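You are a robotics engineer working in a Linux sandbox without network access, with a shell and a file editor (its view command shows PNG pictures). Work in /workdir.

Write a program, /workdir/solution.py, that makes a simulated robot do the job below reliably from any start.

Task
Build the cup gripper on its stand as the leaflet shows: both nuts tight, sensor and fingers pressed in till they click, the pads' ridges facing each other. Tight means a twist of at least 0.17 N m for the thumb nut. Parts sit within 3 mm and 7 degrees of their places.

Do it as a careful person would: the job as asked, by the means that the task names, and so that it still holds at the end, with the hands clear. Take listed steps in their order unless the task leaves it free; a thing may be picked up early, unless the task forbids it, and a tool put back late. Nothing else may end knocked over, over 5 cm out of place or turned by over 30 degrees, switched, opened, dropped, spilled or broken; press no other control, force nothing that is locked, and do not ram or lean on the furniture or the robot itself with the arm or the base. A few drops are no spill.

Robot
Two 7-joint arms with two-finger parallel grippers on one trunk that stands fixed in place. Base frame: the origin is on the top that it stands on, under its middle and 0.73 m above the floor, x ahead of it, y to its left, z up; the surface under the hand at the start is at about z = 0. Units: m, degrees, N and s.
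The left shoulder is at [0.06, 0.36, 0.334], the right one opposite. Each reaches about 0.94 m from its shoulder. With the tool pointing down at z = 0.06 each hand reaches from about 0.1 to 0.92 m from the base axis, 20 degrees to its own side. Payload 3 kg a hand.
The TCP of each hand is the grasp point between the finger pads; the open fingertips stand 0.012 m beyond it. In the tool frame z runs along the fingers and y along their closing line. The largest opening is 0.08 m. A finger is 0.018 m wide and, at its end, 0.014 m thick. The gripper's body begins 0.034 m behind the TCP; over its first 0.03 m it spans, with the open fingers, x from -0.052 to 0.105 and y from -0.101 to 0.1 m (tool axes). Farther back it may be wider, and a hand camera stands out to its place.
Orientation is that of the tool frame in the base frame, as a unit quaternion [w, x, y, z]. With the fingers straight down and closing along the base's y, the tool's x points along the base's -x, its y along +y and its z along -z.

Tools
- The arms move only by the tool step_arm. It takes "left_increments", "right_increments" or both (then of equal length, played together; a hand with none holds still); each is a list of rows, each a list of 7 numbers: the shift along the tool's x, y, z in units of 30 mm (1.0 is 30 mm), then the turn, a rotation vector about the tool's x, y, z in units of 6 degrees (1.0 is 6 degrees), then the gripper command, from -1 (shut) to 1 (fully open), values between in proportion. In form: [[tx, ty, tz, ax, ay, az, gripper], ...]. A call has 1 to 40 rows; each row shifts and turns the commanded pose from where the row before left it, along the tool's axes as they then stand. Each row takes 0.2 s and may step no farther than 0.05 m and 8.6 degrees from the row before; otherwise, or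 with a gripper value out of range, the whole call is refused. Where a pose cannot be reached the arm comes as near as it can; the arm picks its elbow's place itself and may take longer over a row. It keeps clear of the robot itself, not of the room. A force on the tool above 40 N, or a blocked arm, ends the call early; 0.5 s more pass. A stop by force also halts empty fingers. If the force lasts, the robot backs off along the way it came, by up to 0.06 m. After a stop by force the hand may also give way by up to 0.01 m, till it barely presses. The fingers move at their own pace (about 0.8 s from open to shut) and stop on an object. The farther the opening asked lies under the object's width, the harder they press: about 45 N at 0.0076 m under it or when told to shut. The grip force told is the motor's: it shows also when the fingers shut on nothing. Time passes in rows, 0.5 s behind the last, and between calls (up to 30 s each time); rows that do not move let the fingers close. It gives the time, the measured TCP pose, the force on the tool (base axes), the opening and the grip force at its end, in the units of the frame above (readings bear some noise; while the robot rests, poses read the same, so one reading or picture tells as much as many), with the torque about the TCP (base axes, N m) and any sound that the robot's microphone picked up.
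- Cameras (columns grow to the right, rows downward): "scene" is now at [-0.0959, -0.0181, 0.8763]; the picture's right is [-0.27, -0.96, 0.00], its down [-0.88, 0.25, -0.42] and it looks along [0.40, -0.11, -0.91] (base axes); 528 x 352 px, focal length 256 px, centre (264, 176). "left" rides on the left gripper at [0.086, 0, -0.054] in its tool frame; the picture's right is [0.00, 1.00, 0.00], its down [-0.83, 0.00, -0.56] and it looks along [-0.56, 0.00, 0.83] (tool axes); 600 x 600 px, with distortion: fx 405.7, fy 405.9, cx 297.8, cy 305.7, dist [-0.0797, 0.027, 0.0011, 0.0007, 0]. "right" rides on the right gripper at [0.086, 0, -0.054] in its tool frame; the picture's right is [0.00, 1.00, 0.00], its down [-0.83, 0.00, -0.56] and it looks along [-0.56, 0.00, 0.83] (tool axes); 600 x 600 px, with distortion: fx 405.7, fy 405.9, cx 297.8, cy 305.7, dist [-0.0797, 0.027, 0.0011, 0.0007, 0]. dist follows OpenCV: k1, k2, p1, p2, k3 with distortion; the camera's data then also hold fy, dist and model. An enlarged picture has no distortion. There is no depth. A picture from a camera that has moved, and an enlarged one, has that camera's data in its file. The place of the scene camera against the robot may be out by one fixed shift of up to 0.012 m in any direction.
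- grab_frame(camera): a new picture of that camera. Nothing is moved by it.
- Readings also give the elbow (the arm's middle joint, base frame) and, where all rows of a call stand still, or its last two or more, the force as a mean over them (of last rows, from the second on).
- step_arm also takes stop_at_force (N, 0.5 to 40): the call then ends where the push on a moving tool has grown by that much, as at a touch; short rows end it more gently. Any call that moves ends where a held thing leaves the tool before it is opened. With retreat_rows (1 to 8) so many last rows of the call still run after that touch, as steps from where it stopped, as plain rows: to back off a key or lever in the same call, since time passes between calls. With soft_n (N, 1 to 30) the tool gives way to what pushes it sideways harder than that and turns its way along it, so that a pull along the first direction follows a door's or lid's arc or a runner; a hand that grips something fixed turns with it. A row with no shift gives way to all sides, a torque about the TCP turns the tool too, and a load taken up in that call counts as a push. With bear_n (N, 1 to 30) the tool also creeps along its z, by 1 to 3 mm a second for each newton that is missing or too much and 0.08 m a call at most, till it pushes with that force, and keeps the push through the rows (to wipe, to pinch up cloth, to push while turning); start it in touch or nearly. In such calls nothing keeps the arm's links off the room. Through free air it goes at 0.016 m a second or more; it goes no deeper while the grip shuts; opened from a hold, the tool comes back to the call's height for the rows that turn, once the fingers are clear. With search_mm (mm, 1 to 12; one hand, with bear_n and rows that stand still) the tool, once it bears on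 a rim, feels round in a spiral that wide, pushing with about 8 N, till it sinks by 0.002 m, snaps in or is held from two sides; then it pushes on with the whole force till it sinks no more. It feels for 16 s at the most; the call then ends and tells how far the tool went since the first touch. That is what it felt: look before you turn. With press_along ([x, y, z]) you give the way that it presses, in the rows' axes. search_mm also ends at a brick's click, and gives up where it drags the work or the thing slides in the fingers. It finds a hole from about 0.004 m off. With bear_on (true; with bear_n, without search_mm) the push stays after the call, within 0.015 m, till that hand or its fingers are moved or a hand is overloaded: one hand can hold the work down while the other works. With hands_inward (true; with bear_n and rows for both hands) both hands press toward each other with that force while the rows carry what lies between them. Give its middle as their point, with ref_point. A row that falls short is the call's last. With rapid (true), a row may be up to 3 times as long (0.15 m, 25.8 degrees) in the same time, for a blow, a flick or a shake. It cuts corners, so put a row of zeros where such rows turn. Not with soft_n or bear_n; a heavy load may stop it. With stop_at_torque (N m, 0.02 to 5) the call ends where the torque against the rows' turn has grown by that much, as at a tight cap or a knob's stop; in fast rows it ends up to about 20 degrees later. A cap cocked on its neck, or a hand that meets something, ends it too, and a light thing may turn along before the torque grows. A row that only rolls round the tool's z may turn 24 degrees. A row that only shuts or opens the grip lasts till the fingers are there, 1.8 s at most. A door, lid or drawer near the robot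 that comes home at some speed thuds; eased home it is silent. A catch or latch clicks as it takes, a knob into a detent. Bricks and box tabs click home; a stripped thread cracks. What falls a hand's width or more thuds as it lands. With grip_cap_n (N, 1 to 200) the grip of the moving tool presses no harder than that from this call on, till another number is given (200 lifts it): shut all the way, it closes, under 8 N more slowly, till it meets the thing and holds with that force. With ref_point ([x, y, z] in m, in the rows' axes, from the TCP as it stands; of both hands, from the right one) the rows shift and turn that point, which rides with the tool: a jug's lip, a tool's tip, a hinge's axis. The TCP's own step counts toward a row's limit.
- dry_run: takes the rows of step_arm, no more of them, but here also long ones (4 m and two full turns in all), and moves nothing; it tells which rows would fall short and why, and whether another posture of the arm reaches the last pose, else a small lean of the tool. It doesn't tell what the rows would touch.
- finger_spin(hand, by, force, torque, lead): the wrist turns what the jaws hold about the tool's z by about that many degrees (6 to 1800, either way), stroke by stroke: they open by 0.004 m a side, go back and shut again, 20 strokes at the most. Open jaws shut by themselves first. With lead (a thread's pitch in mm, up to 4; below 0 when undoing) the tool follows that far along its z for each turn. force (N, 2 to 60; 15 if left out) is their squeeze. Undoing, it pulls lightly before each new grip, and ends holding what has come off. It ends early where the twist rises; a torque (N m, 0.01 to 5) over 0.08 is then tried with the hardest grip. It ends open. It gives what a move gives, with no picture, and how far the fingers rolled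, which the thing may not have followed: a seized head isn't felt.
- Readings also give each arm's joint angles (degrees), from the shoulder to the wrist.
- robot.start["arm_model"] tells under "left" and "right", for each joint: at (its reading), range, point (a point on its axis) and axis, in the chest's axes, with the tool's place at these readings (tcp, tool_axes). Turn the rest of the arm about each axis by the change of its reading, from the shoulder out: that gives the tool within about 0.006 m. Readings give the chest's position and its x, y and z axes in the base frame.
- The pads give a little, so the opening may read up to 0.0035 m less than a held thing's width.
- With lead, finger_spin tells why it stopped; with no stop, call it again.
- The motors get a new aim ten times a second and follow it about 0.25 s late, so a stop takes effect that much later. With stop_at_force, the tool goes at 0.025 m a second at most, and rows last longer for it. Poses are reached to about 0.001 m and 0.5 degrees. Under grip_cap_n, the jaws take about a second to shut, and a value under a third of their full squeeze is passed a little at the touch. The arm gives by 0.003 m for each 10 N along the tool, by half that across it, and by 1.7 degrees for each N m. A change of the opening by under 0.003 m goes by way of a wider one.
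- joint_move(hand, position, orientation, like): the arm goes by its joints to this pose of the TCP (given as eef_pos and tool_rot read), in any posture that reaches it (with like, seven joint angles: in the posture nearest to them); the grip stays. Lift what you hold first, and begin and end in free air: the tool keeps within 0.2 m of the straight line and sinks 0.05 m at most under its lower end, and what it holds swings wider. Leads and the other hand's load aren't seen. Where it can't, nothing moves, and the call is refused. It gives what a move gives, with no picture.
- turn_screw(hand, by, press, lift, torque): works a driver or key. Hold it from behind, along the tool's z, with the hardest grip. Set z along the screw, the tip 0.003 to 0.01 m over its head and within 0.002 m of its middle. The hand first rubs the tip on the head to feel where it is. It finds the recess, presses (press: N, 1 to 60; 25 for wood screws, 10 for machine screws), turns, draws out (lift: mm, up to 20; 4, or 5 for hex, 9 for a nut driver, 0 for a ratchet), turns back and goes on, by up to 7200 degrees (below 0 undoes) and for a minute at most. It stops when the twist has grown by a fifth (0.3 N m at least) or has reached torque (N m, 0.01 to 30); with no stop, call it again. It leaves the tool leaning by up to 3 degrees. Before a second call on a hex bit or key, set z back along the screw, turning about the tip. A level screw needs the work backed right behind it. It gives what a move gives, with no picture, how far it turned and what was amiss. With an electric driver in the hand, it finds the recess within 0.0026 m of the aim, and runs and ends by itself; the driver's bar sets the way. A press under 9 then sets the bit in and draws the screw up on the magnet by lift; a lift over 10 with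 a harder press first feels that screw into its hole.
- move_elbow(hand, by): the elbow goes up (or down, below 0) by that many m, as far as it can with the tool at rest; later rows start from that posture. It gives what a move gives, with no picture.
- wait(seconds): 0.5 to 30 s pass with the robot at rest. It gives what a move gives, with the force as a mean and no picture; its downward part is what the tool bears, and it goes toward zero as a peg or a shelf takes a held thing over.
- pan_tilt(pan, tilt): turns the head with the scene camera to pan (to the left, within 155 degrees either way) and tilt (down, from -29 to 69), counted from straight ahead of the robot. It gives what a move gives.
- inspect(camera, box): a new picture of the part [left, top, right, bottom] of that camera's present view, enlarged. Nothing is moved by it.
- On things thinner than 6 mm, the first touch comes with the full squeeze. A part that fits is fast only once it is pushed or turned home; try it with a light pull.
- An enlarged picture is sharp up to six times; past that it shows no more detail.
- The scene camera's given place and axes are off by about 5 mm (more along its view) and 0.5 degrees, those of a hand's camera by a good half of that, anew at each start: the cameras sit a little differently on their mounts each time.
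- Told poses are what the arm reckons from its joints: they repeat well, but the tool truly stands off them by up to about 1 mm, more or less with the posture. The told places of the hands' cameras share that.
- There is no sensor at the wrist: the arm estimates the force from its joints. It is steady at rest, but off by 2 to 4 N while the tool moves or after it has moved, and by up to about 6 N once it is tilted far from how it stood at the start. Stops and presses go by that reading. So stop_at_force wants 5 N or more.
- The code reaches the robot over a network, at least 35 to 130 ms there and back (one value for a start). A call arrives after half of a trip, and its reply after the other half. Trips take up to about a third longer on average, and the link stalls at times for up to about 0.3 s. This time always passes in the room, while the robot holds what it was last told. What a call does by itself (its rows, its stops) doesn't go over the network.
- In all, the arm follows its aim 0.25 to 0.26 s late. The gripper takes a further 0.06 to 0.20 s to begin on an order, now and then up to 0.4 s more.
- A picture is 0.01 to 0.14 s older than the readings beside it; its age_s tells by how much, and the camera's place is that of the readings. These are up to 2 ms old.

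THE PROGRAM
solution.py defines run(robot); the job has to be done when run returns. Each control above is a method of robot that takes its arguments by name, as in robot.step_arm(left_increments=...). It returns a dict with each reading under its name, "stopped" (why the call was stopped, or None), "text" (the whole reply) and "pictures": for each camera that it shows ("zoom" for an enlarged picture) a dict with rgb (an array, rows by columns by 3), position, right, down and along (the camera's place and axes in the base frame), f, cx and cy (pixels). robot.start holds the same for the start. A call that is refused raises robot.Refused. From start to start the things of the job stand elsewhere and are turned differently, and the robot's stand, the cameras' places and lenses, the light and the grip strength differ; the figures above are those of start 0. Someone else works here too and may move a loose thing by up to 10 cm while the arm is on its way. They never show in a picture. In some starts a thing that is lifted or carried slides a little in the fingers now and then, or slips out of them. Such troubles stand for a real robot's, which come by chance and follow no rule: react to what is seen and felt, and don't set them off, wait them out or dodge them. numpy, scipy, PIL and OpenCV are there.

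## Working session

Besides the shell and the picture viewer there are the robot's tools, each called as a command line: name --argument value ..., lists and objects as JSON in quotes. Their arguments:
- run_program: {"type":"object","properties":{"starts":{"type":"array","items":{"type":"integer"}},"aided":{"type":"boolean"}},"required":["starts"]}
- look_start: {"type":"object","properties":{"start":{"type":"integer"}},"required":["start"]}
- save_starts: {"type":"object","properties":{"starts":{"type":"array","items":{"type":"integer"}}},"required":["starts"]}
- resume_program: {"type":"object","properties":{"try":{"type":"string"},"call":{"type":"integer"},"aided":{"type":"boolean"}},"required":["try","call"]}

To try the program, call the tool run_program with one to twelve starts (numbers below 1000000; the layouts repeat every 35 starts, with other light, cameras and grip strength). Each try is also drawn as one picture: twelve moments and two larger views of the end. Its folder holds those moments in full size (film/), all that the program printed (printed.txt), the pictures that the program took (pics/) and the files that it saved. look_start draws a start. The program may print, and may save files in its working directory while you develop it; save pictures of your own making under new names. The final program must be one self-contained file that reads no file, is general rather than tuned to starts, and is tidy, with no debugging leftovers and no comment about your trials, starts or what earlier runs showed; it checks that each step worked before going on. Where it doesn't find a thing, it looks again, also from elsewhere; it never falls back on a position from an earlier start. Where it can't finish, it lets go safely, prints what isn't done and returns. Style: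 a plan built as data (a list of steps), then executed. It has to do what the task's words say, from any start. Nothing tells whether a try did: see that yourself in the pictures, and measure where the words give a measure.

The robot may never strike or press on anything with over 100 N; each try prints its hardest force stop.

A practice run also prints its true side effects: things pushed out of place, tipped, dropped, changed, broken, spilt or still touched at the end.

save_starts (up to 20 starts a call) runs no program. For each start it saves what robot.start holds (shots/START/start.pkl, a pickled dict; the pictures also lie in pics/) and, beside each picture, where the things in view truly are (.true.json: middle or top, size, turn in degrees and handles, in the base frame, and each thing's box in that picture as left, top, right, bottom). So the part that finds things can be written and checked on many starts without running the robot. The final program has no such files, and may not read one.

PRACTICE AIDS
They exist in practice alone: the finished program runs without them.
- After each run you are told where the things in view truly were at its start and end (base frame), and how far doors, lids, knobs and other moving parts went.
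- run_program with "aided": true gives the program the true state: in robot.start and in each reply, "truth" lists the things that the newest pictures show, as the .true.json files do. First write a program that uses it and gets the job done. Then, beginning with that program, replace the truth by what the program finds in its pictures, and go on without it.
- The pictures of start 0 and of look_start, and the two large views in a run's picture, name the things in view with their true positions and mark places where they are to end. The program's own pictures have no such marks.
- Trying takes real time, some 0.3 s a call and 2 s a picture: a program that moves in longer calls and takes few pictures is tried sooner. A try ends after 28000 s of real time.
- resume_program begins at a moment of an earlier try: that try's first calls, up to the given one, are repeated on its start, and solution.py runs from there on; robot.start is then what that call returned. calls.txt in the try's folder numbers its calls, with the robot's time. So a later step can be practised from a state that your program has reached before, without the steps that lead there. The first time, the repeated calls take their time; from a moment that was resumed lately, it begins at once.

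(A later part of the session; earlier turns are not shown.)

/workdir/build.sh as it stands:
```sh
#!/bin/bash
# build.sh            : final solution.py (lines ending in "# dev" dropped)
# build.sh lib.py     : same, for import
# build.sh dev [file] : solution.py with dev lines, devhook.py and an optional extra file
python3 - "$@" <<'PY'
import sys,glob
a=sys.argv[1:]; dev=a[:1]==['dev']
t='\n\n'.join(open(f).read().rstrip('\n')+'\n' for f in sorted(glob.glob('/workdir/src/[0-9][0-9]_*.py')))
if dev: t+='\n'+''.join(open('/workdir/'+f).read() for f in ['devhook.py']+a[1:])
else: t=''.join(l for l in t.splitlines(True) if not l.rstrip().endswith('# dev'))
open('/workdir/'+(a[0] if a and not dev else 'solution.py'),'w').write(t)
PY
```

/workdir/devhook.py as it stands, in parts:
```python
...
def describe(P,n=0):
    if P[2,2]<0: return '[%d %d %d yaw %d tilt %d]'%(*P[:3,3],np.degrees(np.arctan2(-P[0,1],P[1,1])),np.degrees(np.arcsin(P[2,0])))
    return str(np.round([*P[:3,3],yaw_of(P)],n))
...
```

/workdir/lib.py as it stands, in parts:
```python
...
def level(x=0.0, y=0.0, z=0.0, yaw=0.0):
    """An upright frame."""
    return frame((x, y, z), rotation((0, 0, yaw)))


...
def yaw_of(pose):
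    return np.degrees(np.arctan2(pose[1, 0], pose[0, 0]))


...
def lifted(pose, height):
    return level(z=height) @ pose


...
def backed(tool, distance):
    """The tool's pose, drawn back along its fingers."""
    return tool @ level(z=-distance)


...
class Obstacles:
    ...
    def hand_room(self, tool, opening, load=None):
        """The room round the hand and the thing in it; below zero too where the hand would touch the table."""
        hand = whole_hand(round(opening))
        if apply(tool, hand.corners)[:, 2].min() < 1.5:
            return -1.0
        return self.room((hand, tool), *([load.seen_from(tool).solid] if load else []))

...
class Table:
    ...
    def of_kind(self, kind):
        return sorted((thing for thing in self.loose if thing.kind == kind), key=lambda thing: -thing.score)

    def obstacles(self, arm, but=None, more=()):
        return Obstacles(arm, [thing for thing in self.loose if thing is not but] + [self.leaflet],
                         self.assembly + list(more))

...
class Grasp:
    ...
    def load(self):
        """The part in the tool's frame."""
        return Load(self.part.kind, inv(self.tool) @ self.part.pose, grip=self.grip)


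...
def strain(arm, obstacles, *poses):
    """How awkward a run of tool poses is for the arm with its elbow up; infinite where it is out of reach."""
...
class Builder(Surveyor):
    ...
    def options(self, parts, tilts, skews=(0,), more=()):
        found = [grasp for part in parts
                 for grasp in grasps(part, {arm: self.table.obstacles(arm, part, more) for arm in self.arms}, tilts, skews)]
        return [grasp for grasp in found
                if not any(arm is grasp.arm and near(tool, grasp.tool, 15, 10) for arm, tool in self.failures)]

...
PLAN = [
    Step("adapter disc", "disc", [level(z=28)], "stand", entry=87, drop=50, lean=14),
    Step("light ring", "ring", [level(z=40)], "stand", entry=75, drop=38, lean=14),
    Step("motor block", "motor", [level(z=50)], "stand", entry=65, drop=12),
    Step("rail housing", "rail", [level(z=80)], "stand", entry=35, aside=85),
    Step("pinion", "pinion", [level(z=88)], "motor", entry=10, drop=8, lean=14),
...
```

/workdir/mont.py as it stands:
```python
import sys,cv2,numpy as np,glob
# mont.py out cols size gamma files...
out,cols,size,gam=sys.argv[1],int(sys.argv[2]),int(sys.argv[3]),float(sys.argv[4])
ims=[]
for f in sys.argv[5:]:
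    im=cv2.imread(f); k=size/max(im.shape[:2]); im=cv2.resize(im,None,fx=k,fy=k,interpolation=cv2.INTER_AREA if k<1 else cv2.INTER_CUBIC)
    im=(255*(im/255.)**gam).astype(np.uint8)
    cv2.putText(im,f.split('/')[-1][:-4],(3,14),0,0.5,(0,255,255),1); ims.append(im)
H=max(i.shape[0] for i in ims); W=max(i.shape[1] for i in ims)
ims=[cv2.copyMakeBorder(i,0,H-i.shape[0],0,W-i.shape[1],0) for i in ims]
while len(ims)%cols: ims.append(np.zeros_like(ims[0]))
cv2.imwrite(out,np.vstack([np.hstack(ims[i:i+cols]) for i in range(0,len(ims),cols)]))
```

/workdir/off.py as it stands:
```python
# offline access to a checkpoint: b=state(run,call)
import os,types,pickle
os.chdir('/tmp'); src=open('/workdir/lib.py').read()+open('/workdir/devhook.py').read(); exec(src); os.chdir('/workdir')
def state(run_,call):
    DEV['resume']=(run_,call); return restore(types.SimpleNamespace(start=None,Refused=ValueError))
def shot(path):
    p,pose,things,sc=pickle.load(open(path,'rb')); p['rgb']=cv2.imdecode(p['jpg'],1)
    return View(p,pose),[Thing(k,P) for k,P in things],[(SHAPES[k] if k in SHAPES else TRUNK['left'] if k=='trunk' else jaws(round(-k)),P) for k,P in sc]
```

```bash
cd /workdir; grep -v '  #' runs/022_start0/log.txt | cut -c1-300
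```

```text
 740   twist 0.31 [ 0.2  -0.05  0.17  0.21  0.39  0.16  0.53  0.56  0.52  0.41]
 754   twist 0.29 [-0.09  0.62  0.38 -0.06  0.51  0.38  0.15  0.23  0.42  0.36]
 761   seat [ 0.16 -0.1   0.25  0.06  0.02  0.  ] 0.78 stand [-0.09 -0.1  -0.25  0.04 -0.04  0.14]
 761    truth one [('cover plate', [0.36, -0.15, 0.103], -90.0), ('thumb nut', [0.36, -0.17, 0.116], -87.0)]
 761 == checkpoint nut call 605
 761 grasp left nut(451,-126,0|0.61) [451 -126 17 yaw -149 tilt 0] 0 36.0 6
 781   took 0.86 12 [ 0.26  0.2   0.54 -0.  ] shut [-0.32  0.39  0.  ] w 21.8 held [-0.04  0.34 -1.53 -0.    0.   -0.27] bias [ 0.04 -0.02  0.21 -0.53  0.8  -0.  ] 0.94
 783   fitting [ 20.   0. 109. -30.] 0.0 5
 787   load [ 0.18  0.09 -0.11 -0.09 -0.43  0.  ] 0.94
 791   load [ 0.07  0.03 -0.05  0.02 -0.14  0.  ] 0.89
 791   aim stand [ 359.76 -149.69   -0.25   90.25] base [-0.01 -0.08 -0.28]
 792    miss [ 0.35 -0.04  1.68 -0.05 -0.15  0.1 ]
 793   entered [ 0.38 -0.36 -5.27  0.05  0.15 -0.18] [-1.7  6.4  6.1]
 794   lowered [ 0.38 -0.36 -5.27  0.05  0.15 -0.18] [-2.1  7.   8.5] []
 795 == checkpoint lowered call 633
 890   twist 0.3 [0.13 0.07 0.12 0.28 0.53 0.19 0.23 0.43 0.59 0.42]
 903   twist 0.34 [0.15 0.28 0.34 0.24 0.22 0.43 0.46 0.15 0.64 0.45]
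 909   seat [-0.02 -0.12  0.24 -0.03 -0.01  0.  ] 0.86 stand [ 0.02 -0.15  0.04  0.07  0.01  0.16]
 909    truth two [('cover plate', [0.36, -0.15, 0.103], -90.0), ('thumb nut', [0.36, -0.13, 0.116], -167.0), ('thumb nut', [0.36, -0.17, 0.116], -87.0)]
 926   twist 0.33 [-0.07  0.8   0.21  0.22  0.44  0.52  0.26  0.22  0.57  0.12]
 940   twist 0.33 [-0.02  0.53  0.54  0.35  0.17  0.57  0.29 -0.03  0.51  0.41]
 944    truth again [('cover plate', [0.36, -0.15, 0.103], -90.0), ('thumb nut', [0.36, -0.13, 0.116], -167.0), ('thumb nut', [0.36, -0.17, 0.116], -91.0)]
 960   twist 0.3 [0.42 0.21 0.49 0.11 0.18 0.56 0.25 0.03 0.38 0.4 ]
 973   twist 0.28 [0.13 0.11 0.52 0.22 0.09 0.66 0.3  0.16 0.17 0.48]
 977    truth again [('cover plate', [0.36, -0.15, 0.103], -90.0), ('thumb nut', [0.36, -0.13, 0.116], -170.0), ('thumb nut', [0.36, -0.17, 0.116], -90.0)]
 993   twist 0.32 [0.08 0.4  0.55 0.36 0.13 0.46 0.34 0.05 0.58 0.3 ]
1007   twist 0.28 [ 0.25  0.29  0.38  0.21 -0.06  0.38  0.3   0.11  0.62  0.3 ]
1010    truth again [('cover plate', [0.36, -0.15, 0.103], -90.0), ('thumb nut', [0.36, -0.13, 0.116], -170.0), ('thumb nut', [0.36, -0.17, 0.116], -93.0)]
1026   twist 0.3 [0.26 0.27 0.21 0.42 0.22 0.42 0.17 0.21 0.27 0.53]
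1040   twist 0.28 [-0.04  0.06  0.76  0.26 -0.02  0.26  0.47  0.34  0.16  0.55]
1044    truth again [('cover plate', [0.36, -0.15, 0.103], -90.0), ('thumb nut', [0.36, -0.13, 0.116], -172.0), ('thumb nut', [0.36, -0.17, 0.116], -93.0)]
1044 == checkpoint sensor call 856
1044 grasp right sensor(239,-468,0|0.75) [240 -469 26 yaw -45 tilt 24] 0 28.0 44
1066   took 0.85 12 [-0.05 -0.04 -0.14  0.  ] shut [0.27 0.3  0.  ] w 13.0 held [ 0.76 -0.94 -1.32 -0.18  0.19  0.27] bias [-0.18  0.2   0.04  0.4   0.39  0.  ] 0.81
1069   fitting [  0.   0. 100.  45.] 0.0 24
1075   load [ 0.04 -0.01 -0.03 -0.    0.06 -0.  ] 0.79
1079   load [ 0.05 -0.02 -0.07 -0.02 -0.25 -0.01] 0.77
1079   aim stand [ 360.43 -149.46   -0.12   90.  ] base [ 0.05 -0.03  0.03]
1080    miss [-0.04  0.67  1.54 -0.14  0.34 -0.17]
1081   entered [ 1.75 -0.56 -4.83  0.15 -0.32  0.09] [ 0.  -1.3 -0.5]
1082   lowered [ 1.46 -0.66 -4.42 -0.   -0.01  0.06] [-2.5 -2.8  7.6] []
1084   fitting [  0.   0. 100.  45.] 0.0 24
1086   load [ 0.02  0.    0.02 -0.01  0.19 -0.01] 0.78
1090   load [ 0.05 -0.01 -0.08 -0.02 -0.18 -0.01] 0.71
1090   aim stand [ 360.41 -149.39   -0.24   90.  ] base [0.1  0.08 0.05]
1091    miss [ 0.21 -0.08  1.54  0.02  0.15 -0.07]
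1093    stop right stopped in row 5 (right hand): the force on the tool changed by as much as was asked; the commanded pose now l [ 1.14 -0.41 -4.78 -0.02 -0.15  0.07]
1093   lowered [ 2.57 -0.41 -7.97 -0.02 -0.15  0.07] [ 0.5 -0.3  1.3] []
1094   fitting [  0.   0. 100.  45.] 0.0 24
1096   load [-0.03  0.    0.07 -0.03  0.18 -0.01] 0.75
1100   load [ 0.06 -0.01 -0.1   0.   -0.3   0.  ] 0.74
1100   aim stand [ 360.38 -149.52   -0.22   90.03] base [ 0.09  0.04 -0.05]
1101    miss [-0.63 -0.6   0.2   0.03 -0.22 -0.07]
1103   entered [ 1.56  0.01 -4.94  0.05  0.3   0.09] [-3.5 -0.4  4.8]
1104   lowered [ 1.08 -0.09 -4.61  0.18  0.14  0.28] [-5.7 -1.5 14.6] []
1106   fitting [  0.   0. 100.  45.] 0.0 24
1108   load [-0.01  0.    0.07 -0.03  0.25 -0.01] 0.76
1112   load [ 0.07 -0.01 -0.11  0.02 -0.07  0.01] 0.73
1112   aim stand [ 360.34 -149.25   -0.21   90.01] base [-0.02  0.06 -0.01]
1113    miss [-0.06 -0.24  0.51 -0.   -0.01 -0.17]
1115   entered [ 1.81 -0.26 -4.44  0.22  0.11  0.3 ] [2.1 0.4 3.1]
1116   lowered [ 1.46 -0.36 -4.16  0.22  0.43  0.3 ] [ 0.  -1.8 11.2] []
1117   fitting [  0.   0. 100.  45.] 0.0 24
1119   load [-0.05  0.01  0.08 -0.03  0.11 -0.01] 0.76
1123   load [ 0.06 -0.01 -0.09 -0.   -0.19 -0.  ] 0.73
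1123   aim stand [ 360.43 -149.22   -0.16   90.02] base [-0.09  0.03  0.04]
1124    miss [ 0.04 -0.47 -0.15  0.07  0.06 -0.21]
1126   entered [ 2.    0.47 -4.64 -0.09  0.12  0.29] [-1.9 -0.7  6.7]
1127   lowered [ 1.65  0.37 -4.36 -0.17  0.51  0.27] [-5.2 -3.3 16.1] []
1129   load [-0.05  0.01  0.07 -0.03  0.09 -0.01] 0.75
1129   put sensor(260,30,135|1.00)
1134   load [-0.08  0.02  0.07  0.02  0.04  0.01] 0.76
1139    stop right stopped in row 7 (right hand): the force on the tool changed by as much as was asked; the commanded pose now l [-0.67 -1.03 -0.97  0.    0.12  0.48]
1142 == checkpoint sensor call 951
1142 grasp right sensor(260,30,135|1.00) [259 31 26 yaw 90 tilt 24] 0 28.0 28
1156   took 0.75 12 [-0.05  0.02 -0.47 -0.  ] shut [-0.24  0.01  0.  ] w 13.0 held [ 0.08  0.49 -1.09 -0.33  0.09 -0.35] bias [-0.06 -0.31  0.11 -0.47 -0.02 -0.  ] 0.82
1159   fitting [  0.   0. 100. -90.] 0.0 24
1163   load [ 0.12  0.   -0.09  0.03  0.14  0.01] 0.78
1167   load [ 0.14 -0.   -0.11  0.   -0.13  0.  ] 0.74
1167   aim stand [ 360.56 -149.38   -0.08   89.99] base [ 0.02  0.04 -0.04]
1168    miss [-0.4   0.69 -0.52  0.03  0.13  0.34]
1170   entered [ 1.92 -0.5  -4.71 -0.03 -0.13 -0.34] [ 0.4 -1.   4. ]
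1171   lowered [ 1.35 -0.6  -4.41 -0.16  0.18 -0.53] [-2.3 -1.4 14.4] []
1173   fitting [  0.   0. 100. -90.] 0.0 24
1175   load [ 0.04  0.02 -0.    0.05  0.08  0.02] 0.77
1179   load [ 0.1  -0.01 -0.11  0.01 -0.16  0.  ] 0.81
1179   aim stand [ 360.54 -149.42   -0.15   89.96] base [-0.02  0.04 -0.03]
1180    miss [-0.12  0.97 -0.69 -0.05  0.22  0.33]
1182   entered [ 2.77 -0.78 -4.37 -0.19  0.11  0.03] [-1.   0.   5.7]
1183   lowered [ 2.42 -0.87 -4.08 -0.27  0.51  0.01] [-3.2 -2.4 14.2] []
1185   fitting [  0.   0. 100. -90.] 0.0 24
1187   load [-0.    0.02  0.06  0.03  0.13  0.02] 0.76
1190   load [ 0.08  0.02 -0.11  0.04 -0.12  0.02] 0.83
1190   aim stand [ 360.58 -149.59   -0.15   90.02] base [0.04 0.02 0.02]
1192    miss [ 0.11  0.67 -0.95 -0.2  -0.04  0.34]
1193   entered [ 1.95 -0.67 -5.24 -0.04  0.12 -0.39] [-4.8  1.2  8.8]
1194   lowered [ 1.74 -0.57 -5.01 -0.04  0.27 -0.39] [-4.2 -1.3 17.8] []
1196   fitting [  0.   0. 100. -90.] 0.0 24
1198   load [-0.01  0.02  0.07  0.05  0.04  0.02] 0.8
1202   load [ 0.04 -0.01 -0.09 -0.01 -0.09 -0.  ] 0.78
1202   aim stand [ 360.56 -149.39   -0.19   89.98] base [-0.03  0.02  0.04]
1203    miss [-0.12  1.38 -1.07 -0.06 -0.    0.38]
1205   entered [ 2.24 -0.38 -4.76 -0.2   0.    0.06] [ 0.4 -0.1  3.5]
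1206   lowered [ 1.67 -0.58 -4.47 -0.14  0.26  0.15] [-2.5 -0.9 13.4] []
1208   fitting [  0.   0. 100. -90.] 0.0 24
1210   load [-0.   -0.    0.06 -0.01  0.11 -0.01] 0.78
1213   load [ 0.01 -0.   -0.1  -0.   -0.29 -0.  ] 0.77
1213   aim stand [ 360.43 -149.32   -0.17   90.  ] base [-0.01  0.03 -0.07]
1214    miss [-0.35  0.51 -1.7  -0.03  0.26  0.47]
1216   entered [ 2.91  0.19 -4.82 -0.19 -0.01 -0.6 ] [-5.2 -0.7 10.8]
1217   lowered [ 2.51  0.09 -4.67 -0.27  0.07 -0.62] [-7.7 -0.3 18.3] []
1220   load [ 0.01 -0.01  0.06 -0.01  0.16 -0.01] 0.77
1220   put sensor(260,30,0|1.00)
1224   load [-0.06  0.03  0.07  0.03  0.04  0.02] 0.78
1232 == checkpoint sensor call 1047
1232 grasp right sensor(260,30,0|1.00) [260 31 26 yaw 89 tilt 24] 0 28.0 28
1246   took 0.73 12 [ 0.01  0.01 -0.43 -0.  ] shut [-0.1  -0.03 -0.  ] w 13.0 held [ 0.11  1.71  0.47  0.26 -0.15 -0.3 ] bias [-0.   -0.37  0.1  -0.64  0.01  0.  ] 0.78
1248   fitting [  0.   0. 100. -90.] 0.0 24
1252   load [ 0.14  0.01 -0.09 -0.    0.08 -0.  ] 0.72
1256   load [ 0.13  0.02 -0.14  0.01 -0.34  0.  ] 0.74
1256   aim stand [ 360.54 -149.4    -0.24   90.03] base [-0.03  0.11 -0.06]
1257    miss [-0.52  0.34 -0.96 -0.05  0.33  0.34]
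1259    stop right stopped in row 5 (right hand): the force on the tool changed by as much as was asked; the commanded pose now l [ 1.52 -0.83 -3.42  0.05 -0.33 -0.34]
1259   lowered [ 2.97 -0.83 -6.6   0.05 -0.33 -0.34] [ 0.9 -0.5  1.5] []
1260   fitting [  0.   0. 100. -90.] 0.0 25
1263   load [0.07 0.   0.02 0.01 0.25 0.  ] 0.73
1266   load [ 0.13  0.02 -0.13  0.02 -0.15  0.01] 0.72
1266   aim stand [ 360.58 -149.47   -0.13   90.02] base [ 0.19 -0.04  0.  ]
1267    miss [-0.4  -0.23 -0.17 -0.02 -0.16  0.05]
1269   entered [ 2.82  0.14 -5.65  0.09  0.26  0.05] [-2.3  0.9  7.5]
1270   lowered [ 2.6  -0.06 -5.42  0.05  0.58  0.21] [-4.6 -1.3 17. ] []
1272   fitting [  0.   0. 100. -90.] 0.0 25
1274   load [-0.01  0.    0.07 -0.02  0.17 -0.01] 0.73
1277   load [ 0.09  0.   -0.13  0.01 -0.24  0.  ] 0.78
1277   aim stand [ 360.5  -149.44   -0.14   89.97] base [ 0.01  0.03 -0.  ]
1278    miss [-0.04  0.22 -1.22 -0.07 -0.11  0.09]
1280   entered [ 3.02 -0.01 -6.54  0.13  0.37  0.  ] [-3.2 -0.2 11.9]
1281   lowered [ 2.62 -0.21 -6.39 -0.06  0.53  0.13] [-5.4 -2.1 21.5] []
1283   fitting [  0.   0. 100. -90.] 0.0 25
1285   load [-0.04  0.01  0.1   0.01  0.15  0.  ] 0.72
1288   load [ 0.11 -0.01 -0.13  0.01 -0.13  0.01] 0.77
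1288   aim stand [ 360.59 -149.16   -0.1    89.94] base [-0.05  0.14 -0.04]
1289    miss [ 0.09 -0.3  -0.81 -0.13 -0.12  0.14]
1291   entered [ 2.75 -0.19 -5.92  0.33  0.36  0.08] [ 0.8 -1.6 10.5]
1292   lowered [ 2.48 -0.29 -5.82  0.31  0.53  0.15] [-1.4 -3.5 20. ] []
1294   fitting [  0.   0. 100. -90.] 0.0 25
1296   load [-0.06 -0.    0.1   0.    0.13  0.  ] 0.74
1300   load [ 0.08 -0.   -0.12 -0.01 -0.13 -0.01] 0.75
1300   aim stand [ 360.61 -149.46   -0.18   89.96] base [0.04 0.03 0.03]
1301    miss [-0.57 -0.76 -1.32 -0.02 -0.11 -0.09]
1303   entered [ 2.29  0.37 -6.58 -0.08  0.45 -0.18] [-3.7 -1.6 10.6]
1304   lowered [ 2.08  0.37 -6.35 -0.26  0.62 -0.13] [-4.9 -2.5 20.9] []
1307   load [-0.05 -0.01  0.07  0.    0.05  0.  ] 0.71
1307   put sensor(200,-30,0|1.00)
1311   load [-0.07  0.01  0.06  0.    0.04  0.  ] 0.71
1316    stop right stopped in row 7 (right hand): the force on the tool changed by as much as was asked; the commanded pose now l [ 1.29  0.3  -0.05 -0.04  0.36  0.02]
1319 == checkpoint sensor call 1140
1319 grasp right sensor(200,-30,0|1.00) [200 -28 26 yaw 89 tilt 24] 0 28.0 28
1333   took 0.76 12 [ 0.02 -0.02  0.26  0.  ] shut [-0.25  0.04  0.  ] w 13.0 held [ 0.06 -0.53 -0.1  -0.09  0.08 -0.02] bias [-0.05 -0.15 -0.03 -0.4  -0.   -0.  ] 0.79
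1335   fitting [  0.   0. 100. -90.] 0.0 24
1339   load [-0.06 -0.02  0.03 -0.01  0.13 -0.01] 0.76
1343   load [ 0.09  0.01 -0.12  0.03 -0.12  0.01] 0.76
1343   aim stand [ 360.57 -149.45   -0.28   89.91] base [-0.03  0.04  0.02]
1344    miss [-0.25  0.04 -0.25  0.02  0.12  0.03]
1345   entered [ 2.11 -0.05 -4.94  0.03 -0.04  0.15] [-1.3 -0.9  6. ]
1346   lowered [ 1.03  0.06 -3.23 -0.03  0.21  0.05] [-2.1 -1.6  9.8] []
1348   fitting [  0.   0. 100. -90.] 0.0 24
1350   load [-0.02  0.02  0.08  0.05  0.38  0.02] 0.77
1354   load [ 0.06  0.02 -0.12  0.05 -0.16  0.02] 0.79
1354   aim stand [ 360.57 -149.41   -0.14   89.98] base [0.09 0.01 0.07]
1355    miss [ 0.28 -0.51 -0.67 -0.02 -0.08 -0.12]
1356   entered [ 2.51 -0.39 -4.44  0.    0.41  0.2 ] [-1.6 -4.   8.4]
1357   lowered [ 2.35 -0.39 -4.08 -0.08  0.49  0.18] [-4.1 -3.4 14.9] []
1359   fitting [  0.   0. 100. -90.] 0.0 24
1361   load [-0.03 -0.01  0.09  0.01  0.2   0.01] 0.77
1365   load [ 0.02  0.02 -0.1   0.04 -0.21  0.02] 0.77
1365   aim stand [ 360.32 -149.35   -0.28   89.98] base [0.01 0.05 0.01]
1366    miss [ 0.13 -0.23 -1.44 -0.02 -0.11  0.08]
1367   entered [ 2.09  0.04 -5.12  0.06  0.19  0.1 ] [-2.3  1.4  7.9]
1369   lowered [ 1.88 -0.06 -4.89  0.13  0.44  0.19] [-4.4 -1.6 17.2] []
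1370   fitting [  0.   0. 100. -90.] 0.0 24
1372   load [-0.02  0.    0.11 -0.    0.21 -0.  ] 0.77
1376   load [ 0.05 -0.   -0.1   0.03 -0.03  0.01] 0.76
1376   aim stand [ 360.5  -149.33   -0.21   89.95] base [-0.05  0.06 -0.01]
1377    miss [-0.48 -0.59 -1.33 -0.19  0.21  0.02]
1379   entered [ 1.98 -0.7  -4.89  0.27 -0.13  0.  ] [-1.5 -1.1  6.8]
1381   lowered [ 0.74 -0.5  -2.04 -0.11  0.28 -0.16] [-1.5  0.6  7.1] []
1382   fitting [  0.   0. 100. -90.] 0.0 24
1384   load [-0.04  0.01  0.09 -0.    0.18  0.  ] 0.75
1388   load [-0.   -0.   -0.08  0.04 -0.29  0.01] 0.79
1388   aim stand [ 360.57 -149.44   -0.19   89.97] base [0.05 0.04 0.13]
1389    miss [-0.51 -0.32 -1.52 -0.13 -0.15 -0.22]
1391   entered [ 2.33  0.53 -4.89  0.07  0.24  0.13] [-2.5 -0.5 10.1]
1392   lowered [ 2.12  0.63 -4.65  0.07  0.4   0.13] [-4.5 -0.5 17. ] []
1395   load [ 0.   -0.01  0.06 -0.01  0.2  -0.01] 0.74
1395   put sensor(200,-30,0|1.00)
1399   load [-0.1  -0.01  0.08 -0.03  0.04 -0.01] 0.76
1403    stop right stopped in row 7 (right hand): the force on the tool changed by as much as was asked; the commanded pose now l [ 1.    0.54 -0.39 -0.14  0.03  0.09]
1407 == checkpoint sensor call 1234
1407 grasp right sensor(200,-30,0|1.00) [200 -28 26 yaw 89 tilt 24] 0 28.0 28
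1421   took 0.76 12 [-0.04  0.01 -0.09  0.  ] shut [-0.16 -0.12 -0.  ] w 13.0 held [-0.22 -0.24  0.13 -0.09  0.27  0.11] bias [ 0.03 -0.2   0.06 -0.39 -0.01  0.  ] 0.79
1423   fitting [  0.   0. 100. -90.] 0.0 24
1427   load [-0.03 -0.08  0.01  0.09  0.18  0.03] 0.77
1430   load [ 0.12 -0.01 -0.13  0.06 -0.12  0.03] 0.74
1430   aim stand [ 360.48 -149.31   -0.1    90.04] base [0.07 0.01 0.04]
1432    miss [-0.6  -0.    0.27 -0.03 -0.    0.05]
1433   entered [ 2.16  0.19 -5.04  0.07  0.08  0.13] [-0.6 -1.   6.2]
1434   lowered [ 1.22  0.09 -4.15  0.07  0.43  0.13] [-3.5 -2.  12.8] []
1436   fitting [  0.   0. 100. -90.] 0.0 24
1438   load [-0.   -0.03  0.03  0.02  0.57  0.01] 0.78
1442   load [ 0.08  0.   -0.11  0.06 -0.15  0.03] 0.77
1442   aim stand [ 360.52 -149.45   -0.23   89.97] base [0.08 0.03 0.06]
1443    miss [-0.67 -0.3  -0.39 -0.16  0.09  0.3 ]
1445   entered [ 2.7  -0.51 -5.05 -0.16  0.32  0.04] [-1.6 -3.6  8.9]
1446   lowered [ 2.49 -0.41 -4.82 -0.19  0.32  0.2 ] [-3.6 -3.2 15.6] []
1448   fitting [  0.   0. 100. -90.] 0.0 24
1450   load [-0.02 -0.02  0.08 -0.04  0.16 -0.02] 0.76
1453   load [ 0.12  0.01 -0.14  0.06 -0.05  0.03] 0.78
1453   aim stand [ 360.5  -149.27   -0.21   89.97] base [ 0.04  0.05 -0.01]
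1454    miss [-0.26  0.37 -0.45 -0.23 -0.04  0.35]
1456   entered [ 2.18 -0.57 -5.79  0.09  0.22 -0.46] [-1.3 -1.6  9.1]
1457   lowered [ 1.62 -0.57 -5.49  0.09  0.38 -0.46] [-3.5 -1.9 18.6] []
1459   fitting [  0.   0. 100. -90.] 0.0 24
1461   load [-0.07  0.    0.11 -0.03  0.07 -0.01] 0.77
1464   load [ 0.08  0.   -0.11  0.01 -0.14  0.  ] 0.73
1464   aim stand [ 360.43 -149.47   -0.24   90.02] base [ 0.03  0.08 -0.02]
1466    miss [ 0.23  0.44 -0.86 -0.13  0.19 -0.09]
1467   entered [ 1.84 -0.45 -5.22  0.19  0.06  0.19] [-0.6 -1.3  7.5]
1468   lowered [ 0.88 -0.55 -3.24  0.27  0.14  0.21] [-1.5 -0.2  8.6] []
1470   fitting [  0.   0. 100. -90.] 0.0 24
1472   load [-0.01 -0.02  0.07 -0.03  0.49 -0.01] 0.77
1476   load [ 0.05  0.01 -0.1   0.03 -0.1   0.01] 0.76
1476   aim stand [ 360.53 -149.35   -0.08   89.99] base [0.05 0.02 0.11]
1477    miss [ 0.17  0.53 -0.37 -0.47  0.31  0.33]
1479    stop right stopped in row 5 (right hand): the force on the tool changed by as much as was asked; the commanded pose now l [ 1.38 -0.74 -4.84  0.4  -0.39 -0.34]
1479   lowered [ 2.75 -0.74 -8.06  0.4  -0.39 -0.34] [0.1 1.3 2.1] []
1481   load [-0.07  0.02  0.1   0.03  0.1   0.01] 0.76
1481   put sensor(200,-30,0|1.00)
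1485   load [-0.11  0.03  0.08  0.04  0.02  0.02] 0.76
1490    stop right stopped in row 7 (right hand): the force on the tool changed by as much as was asked; the commanded pose now l [ 0.12 -0.28 -0.8  -0.35  0.47  0.36]
1494 == checkpoint sensor call 1327
1494 grasp right sensor(200,-30,0|1.00) [199 -28 26 yaw 90 tilt 24] 0 28.0 28
1507   took 0.75 12 [ 0.    0.01 -0.24 -0.  ] shut [-0.29  0.05  0.  ] w 13.0 held [ 0.05  0.01 -0.66 -0.17  0.16 -0.03] bias [-0.05 -0.22  0.04 -0.45  0.02 -0.  ] 0.81
1509   fitting [  0.   0. 100. -90.] 0.0 24
1513   load [ 0.03  0.01 -0.03  0.    0.13  0.  ] 0.78
1518   load [ 0.09  0.01 -0.13  0.01 -0.15  0.01] 0.75
1518   aim stand [ 360.33 -149.3    -0.24   90.  ] base [-0.    0.07 -0.01]
1519    miss [ 0.18 -0.33  0.06 -0.31  0.39  0.24]
1520   entered [ 1.87 -0.49 -4.95  0.31 -0.07 -0.24] [-1.2 -1.   6.7]
1522   lowered [ 1.62 -0.58 -4.62  0.15  0.09 -0.28] [-3.3 -3.1 15.9] []
1523   fitting [  0.   0. 100. -90.] 0.0 24
1526   load [0.   0.01 0.06 0.02 0.11 0.01] 0.81
1530   load [ 0.03  0.01 -0.08  0.05 -0.15  0.02] 0.8
1530   aim stand [ 360.39 -149.47   -0.15   89.99] base [-0.03  0.02  0.06]
1531    miss [-0.03 -0.98 -0.2  -0.32  0.28  0.16]
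1533   entered [ 2.37  0.16 -4.33  0.2   0.21  0.39] [ 0.4 -0.8  5. ]
1534   lowered [ 1.89 -0.04 -4.    0.14  0.62  0.3 ] [-2.3 -2.7 15.1] []
1536   fitting [  0.   0. 100. -90.] 0.0 24
1538   load [-0.01  0.    0.06  0.01  0.22  0.01] 0.79
1542   load [ 0.02  0.01 -0.09  0.03 -0.27  0.02] 0.77
1542   aim stand [ 360.56 -149.38   -0.14   89.98] base [ 0.02  0.07 -0.04]
1543    miss [-0.7  -0.85 -1.58 -0.05  0.03 -0.01]
1545   entered [ 1.88  0.35 -5.01 -0.03  0.05 -0.01] [-0.6 -0.3  4.8]
1546   lowered [ 1.22  0.15 -4.76  0.11  0.22  0.1 ] [-3.6 -0.7 14.1] []
1548   fitting [  0.   0. 100. -90.] 0.0 24
1550   load [-0.    0.01  0.09  0.02  0.23  0.01] 0.81
1554   load [ 0.01  0.   -0.1   0.05 -0.28  0.02] 0.8
1554   aim stand [ 360.59 -149.45   -0.25   89.97] base [0.04 0.12 0.01]
1555    miss [-0.42 -1.35 -0.99 -0.22  0.16  0.07]
1557   entered [ 2.54 -0.16 -4.52  0.3  -0.08 -0.05] [-1.1  0.   5.7]
1558   lowered [ 1.6  -0.06 -4.38  0.52  0.02  0.08] [-0.9  0.2 13.4] []
1560   fitting [  0.   0. 100. -90.] 0.0 24
1562   load [-0.01  0.03  0.1   0.03  0.28  0.02] 0.8
1566   load [ 0.01 -0.02 -0.11  0.02 -0.21  0.01] 0.78
1566   aim stand [ 360.48 -149.41   -0.2    89.99] base [-0.01  0.03  0.02]
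1567    miss [-0.49 -1.41 -1.6  -0.23  0.09  0.03]
1569   entered [ 2.65  0.51 -4.77  0.15 -0.01 -0.05] [-2.5 -1.   8.6]
1570   lowered [ 1.76  0.41 -4.73  0.23  0.07 -0.03] [-3.2 -0.3 14.7] []
1573   load [ 0.03 -0.02  0.05  0.    0.07 -0.  ] 0.75
1573   put sensor(200,-30,0|1.00)
1577   load [-0.07 -0.    0.06 -0.01  0.07 -0.  ] 0.77
1582    stop right stopped in row 7 (right hand): the force on the tool changed by as much as was asked; the commanded pose now l [ 0.77  0.43 -0.22  0.21 -0.04 -0.02]
1585 == checkpoint sensor call 1424
1585 grasp right sensor(200,-30,0|1.00) [200 -28 26 yaw 89 tilt 24] 0 28.0 28
1599   took 0.75 12 [ 0.11 -0.01 -0.22  0.  ] shut [-0.33  0.    0.  ] w 13.0 held [ 0.02  0.23 -0.37 -0.09 -0.05  0.18] bias [-0.   -0.28  0.07 -0.52 -0.    0.  ] 0.82
1602   fitting [  0.   0. 100. -90.] 0.0 24
1605   load [-0.01 -0.   -0.    0.03  0.12  0.01] 0.78
1609   load [ 0.08 -0.01 -0.13  0.05 -0.23  0.02] 0.75
1609   aim stand [ 360.49 -149.57   -0.2    90.02] base [0.03 0.13 0.04]
1610    miss [-1.08 -0.18 -0.39  0.16  0.42 -0.12]
1612   entered [ 1.64  0.09 -5.04 -0.14  0.23  0.04] [-1.3  1.4  5.3]
1613   lowered [ 1.48 -0.01 -4.68  0.    0.41  0.16] [-3.4  0.  14.4] []
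1615   fitting [  0.   0. 100. -90.] 0.0 24
1617   load [ 0.   -0.    0.06 -0.    0.16 -0.  ] 0.76
1621   load [ 0.1   0.01 -0.11  0.01 -0.13  0.01] 0.76
1621   aim stand [ 360.64 -149.22   -0.18   89.9 ] base [-0.05  0.07  0.05]
1622    miss [-0.28 -0.35 -0.29  0.12  0.35  0.15]
1623   entered [ 2.97  0.15 -4.54 -0.17 -0.02  0.09] [-1.9 -2.   6.4]
1625   lowered [ 2.58  0.15 -4.16 -0.09  0.22  0.11] [-4.  -3.6 14.8] []
1626   fitting [  0.   0. 100. -90.] 0.0 24
1628   load [-0.05  0.01  0.09  0.02  0.09  0.01] 0.74
1632   load [ 0.09 -0.01 -0.12 -0.02 -0.13 -0.01] 0.76
1632   aim stand [ 360.59 -149.45   -0.14   89.98] base [-0.03 -0.    0.05]
1633    miss [-0.46  0.67 -0.81  0.11  0.31  0.08]
1635   entered [ 2.34  0.44 -5.14 -0.11  0.36 -0.08] [-2.8  1.2  6.3]
1636   lowered [ 2.12  0.24 -4.9   0.02  0.51  0.11] [-4.7 -0.5 13.2] []
1638   fitting [  0.   0. 100. -90.] 0.0 24
1640   load [-0.05 -0.    0.08  0.01  0.11  0.  ] 0.76
1644   load [ 0.08 -0.   -0.1   0.04 -0.1   0.02] 0.78
1644   aim stand [ 360.63 -149.34   -0.12   89.98] base [0.05 0.03 0.1 ]
1645    miss [-0.4  -0.16 -0.88  0.06  0.31  0.01]
1646   entered [ 2.23 -0.43 -4.98  0.01 -0.07  0.01] [-0.8 -0.4  6.7]
1647   lowered [ 2.02 -0.53 -4.74  0.08  0.02  0.1 ] [-3.  -0.2 13.7] []
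1649   fitting [  0.   0. 100. -90.] 0.0 24
1651   load [-0.08  0.02  0.11  0.01  0.08  0.01] 0.74
1655   load [ 0.04  0.01 -0.1   0.04 -0.2   0.02] 0.75
1655   aim stand [ 360.53 -149.29   -0.09   90.  ] base [ 0.01 -0.    0.06]
1656    miss [-0.74 -0.31 -0.97  0.03  0.43  0.01]
1658   entered [ 1.91  0.13 -5.07 -0.11  0.32 -0.02] [-1.6 -0.3  5. ]
1659   lowered [ 1.78  0.12 -4.8  -0.19  0.4  -0.04] [-3.4  0.3 14.1] []
1662   load [ 0.01 -0.01  0.05 -0.01  0.04 -0.01] 0.73
1662   put sensor(260,30,0|1.00)
1666   load [-0.08  0.01  0.07 -0.    0.11  0.  ] 0.72
1675 == checkpoint sensor call 1520
1675 grasp right sensor(260,30,0|1.00) [259 31 26 yaw 90 tilt 24] 0 28.0 28
1688   took 0.73 12 [ 0.05  0.02 -0.68  0.  ] shut [ 0.31 -0.06  0.  ] w 13.0 held [ 0.14  0.61 -0.41  0.    0.02  0.08] bias [-0.05 -0.4   0.18 -0.61  0.04 -0.  ] 0.82
1691   fitting [  0.   0. 100. -90.] 0.0 24
1695   load [ 0.13  0.02 -0.09 -0.02  0.12 -0.01] 0.79
1699   load [ 0.14  0.03 -0.12  0.02 -0.27  0.01] 0.77
1699   aim stand [ 360.59 -149.32   -0.2    89.92] base [-0.01  0.06 -0.01]
1700    miss [-0.23 -0.   -0.76  0.12  0.22  0.06]
1702   entered [ 2.18  0.1  -5.05 -0.06  0.19  0.04] [-2.1 -0.5  9.1]
1703   lowered [ 1.74 -0.2  -4.81  0.01  0.29  0.13] [-4.9 -0.6 17.6] []
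1704   fitting [  0.   0. 100. -90.] 0.0 24
1706   load [ 0.05 -0.   -0.01  0.01  0.18  0.01] 0.78
1710   load [ 0.11  0.02 -0.14  0.05 -0.31  0.02] 0.76
1710   aim stand [ 360.43 -149.48   -0.18   89.93] base [ 0.04  0.06 -0.03]
1711    miss [-0.66  0.01 -1.31  0.13  0.11 -0.02]
1713   entered [ 2.6  -0.21 -4.94  0.01  0.06  0.13] [-2.4 -0.6  8.1]
1714   lowered [ 2.17 -0.41 -4.7   0.09  0.3   0.15] [-5.5 -2.6 17.8] []
1716   fitting [  0.   0. 100. -90.] 0.0 24
1718   load [0.   0.01 0.07 0.01 0.29 0.  ] 0.78
1721   load [ 0.1   0.02 -0.11  0.05 -0.2   0.02] 0.75
1721   aim stand [ 360.5  -149.49   -0.22   89.9 ] base [-0.01  0.11 -0.03]
1722    miss [ 0.3  -0.08 -1.3  -0.11  0.18 -0.07]
1724   entered [ 2.1  -0.21 -5.52  0.11 -0.02  0.07] [-3.3  0.4 11.1]
1725   lowered [ 1.88 -0.31 -5.29  0.01  0.39  0.13] [-5.5 -2.1 20.8] []
1727   fitting [  0.   0. 100. -90.] 0.0 24
1729   load [-0.05 -0.    0.08  0.02  0.14  0.01] 0.76
1733   load [ 0.04  0.01 -0.12  0.03 -0.38  0.01] 0.74
1733   aim stand [ 360.48 -149.52   -0.23   89.98] base [ 0.02  0.07 -0.03]
1734    miss [-0.11 -0.   -1.32 -0.03  0.4   0.2 ]
1735   entered [ 1.6  -0.78 -5.14  0.17  0.25 -0.09] [-1.3 -0.7  9.3]
1736   lowered [ 1.48 -0.78 -4.86  0.23  0.5   0.01] [-0.9 -1.6 16.4] []
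1738   fitting [  0.   0. 100. -90.] 0.0 25
1740   load [-0.01 -0.    0.11 -0.01  0.35 -0.  ] 0.78
1744   load [ 0.09  0.01 -0.11  0.06 -0.1   0.03] 0.77
1744   aim stand [ 360.55 -149.34   -0.21   90.05] base [-0.04  0.11 -0.03]
1745    miss [ 0.23 -0.04 -1.59  0.04  0.24  0.04]
1747    stop right stopped in row 5 (right hand): the force on the tool changed by as much as was asked; the commanded pose now l [ 0.81  0.46 -2.22 -0.26  0.17 -0.17]
1747   lowered [ 2.25  0.47 -5.41 -0.26  0.17 -0.17] [-0.7  1.3 -0.1] []
1749   load [-0.03 -0.01  0.04  0.01  0.03  0.  ] 0.75
1749   put sensor(200,-30,0|1.00)
1753   load [-0.09  0.02  0.08 -0.03  0.02 -0.01] 0.75
1761 == checkpoint sensor call 1612
1761 grasp right sensor(200,-30,0|1.00) [199 -28 26 yaw 90 tilt 24] 0 28.0 28
1775   took 0.75 12 [ 0.02  0.02 -0.26  0.  ] shut [ 2.23  0.06 -0.  ] w 13.0 held [-0.18 -0.5  -0.45 -0.08  0.29  0.19] bias [ 0.07 -0.3   0.13 -0.42 -0.09  0.  ] 0.79
1778   fitting [  0.   0. 100. -90.] 0.0 24
1782   load [ 0.1  -0.04 -0.04  0.15  0.2   0.06] 0.76
1786   load [ 0.09 -0.   -0.08  0.05 -0.04  0.02] 0.74
1786   aim stand [ 360.66 -149.42   -0.22   89.97] base [-0.01  0.04  0.04]
1787    miss [-0.05  1.33  0.59 -0.16  0.05 -0.07]
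1789   entered [ 2.07 -0.14 -4.95  0.16  0.11  0.07] [-1.1 -0.7  5.1]
1790   lowered [ 0.25  0.27 -2.04  0.16 -0.05  0.07] [-5.3  2.3  4.4] []
1792   fitting [  0.   0. 100. -90.] 0.0 24
1794   load [ 0.08 -0.03 -0.04  0.01 -0.01  0.  ] 0.75
1798   load [ 0.14 -0.01 -0.16 -0.02 -0.26 -0.01] 0.76
1798   aim stand [ 360.49 -149.31   -0.16   90.01] base [0.03 0.02 0.11]
1799    miss [-0.74  0.55 -0.69 -0.14  0.48 -0.27]
1801   entered [ 2.24 -1.07 -7.61  0.2  -0.06  0.37] [-2.3  0.7 11.4]
1802   lowered [ 1.8  -1.17 -7.59  0.1   0.03  0.43] [-3.5 -2.8 23.9] []
1804   fitting [  0.   0. 100. -90.] 0.0 24
1806   load [0.01 0.01 0.05 0.02 0.16 0.01] 0.76
1810   load [ 0.11 -0.   -0.13  0.03 -0.14  0.01] 0.76
1810   aim stand [ 360.47 -149.18   -0.16   90.02] base [-0.05  0.03  0.06]
1811    miss [-1.37  1.39 -0.72 -0.26  0.54 -0.26]
1814   entered [ 2.17  0.   -5.27  0.26  0.13  0.26] [-1.   0.4  4.7]
1815   lowered [ 1.96 -0.1  -5.03  0.34  0.21  0.28] [-3.1 -0.4 14.9] []
1816   fitting [  0.   0. 100. -90.] 0.0 24
1819   load [-0.01  0.02  0.07  0.02  0.07  0.01] 0.74
1824   load [ 0.05  0.   -0.11  0.01 -0.23  0.  ] 0.78
1824   aim stand [ 360.56 -149.41   -0.18   90.04] base [0.08 0.01 0.05]
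1825    miss [-0.55  0.71 -0.17 -0.07 -0.01 -0.08]
1827   entered [ 2.4  -0.81 -4.92  0.12  0.09  0.26] [-2.   0.5  5. ]
1828   lowered [ 0.31 -0.61 -1.48  0.15 -0.07  0.1 ] [-1.2  3.7  2.8] []
1829 == checkpoint lowered call 1683
1829 end 1683
```

```bash
cd /workdir
./build.sh lib.py; ls runs/022_start0/*.jpg | sed -n '8,22p' | tr '\n' ' '; python3 mont.py v/a.png 3 520 1.0 $(ls runs/022_start0/*.jpg | sed -n '12,17p'); python3 -c "
from off import *
b=state('022_start0',951); step=PLAN[9]; part=b.table.of_kind('sensor')[0]; arm=b.arms[1]
ob=b.table.obstacles(arm,part)
G=[g for g in b.options([part],(0,)) if g.arm is arm]; print(len(G))
g=G[0]; load=g.load
turns = np.array([0, 180]) - yaw_of(inv(load.pose) @ level(yaw=90)) + 90
for t in turns:
    tool=b.table.stand@step.seats[0]@level(yaw=t)@inv(load.pose); print(describe(tool),strain(arm,ob,lifted(tool,50),tool),[ob.hand_room(backed(tool,w),19) for w in (0,15,45)])
"
```

```text
runs/022_start0/o008_load_nut.jpg runs/022_start0/o009_hover_stand.jpg runs/022_start0/o010_seat_nut.jpg runs/022_start0/o011_round_.jpg runs/022_start0/o012_first_sensor.jpg runs/022_start0/o013_second_sensor.jpg runs/022_start0/o014_held_sensor.jpg runs/022_start0/o015_load_sensor.jpg runs/022_start0/o016_aside_.jpg runs/022_start0/o017_load_sensor.jpg runs/022_start0/o018_hover_cover.jpg runs/022_start0/o019_load_sensor.jpg runs/022_start0/o020_aside_.jpg runs/022_start0/o021_load_sensor.jpg runs/022_start0/o022_hover_cover.jpg 22
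[360 -149 126 yaw 90 tilt 0] 8.374005226020223 [np.float64(2.6143922626503127), np.float64(4.400000000000006), 12.0]
[360 -149 126 yaw -89 tilt 0] inf [np.float64(2.6143922626503695), np.float64(4.400000000000006), 12.0]
```

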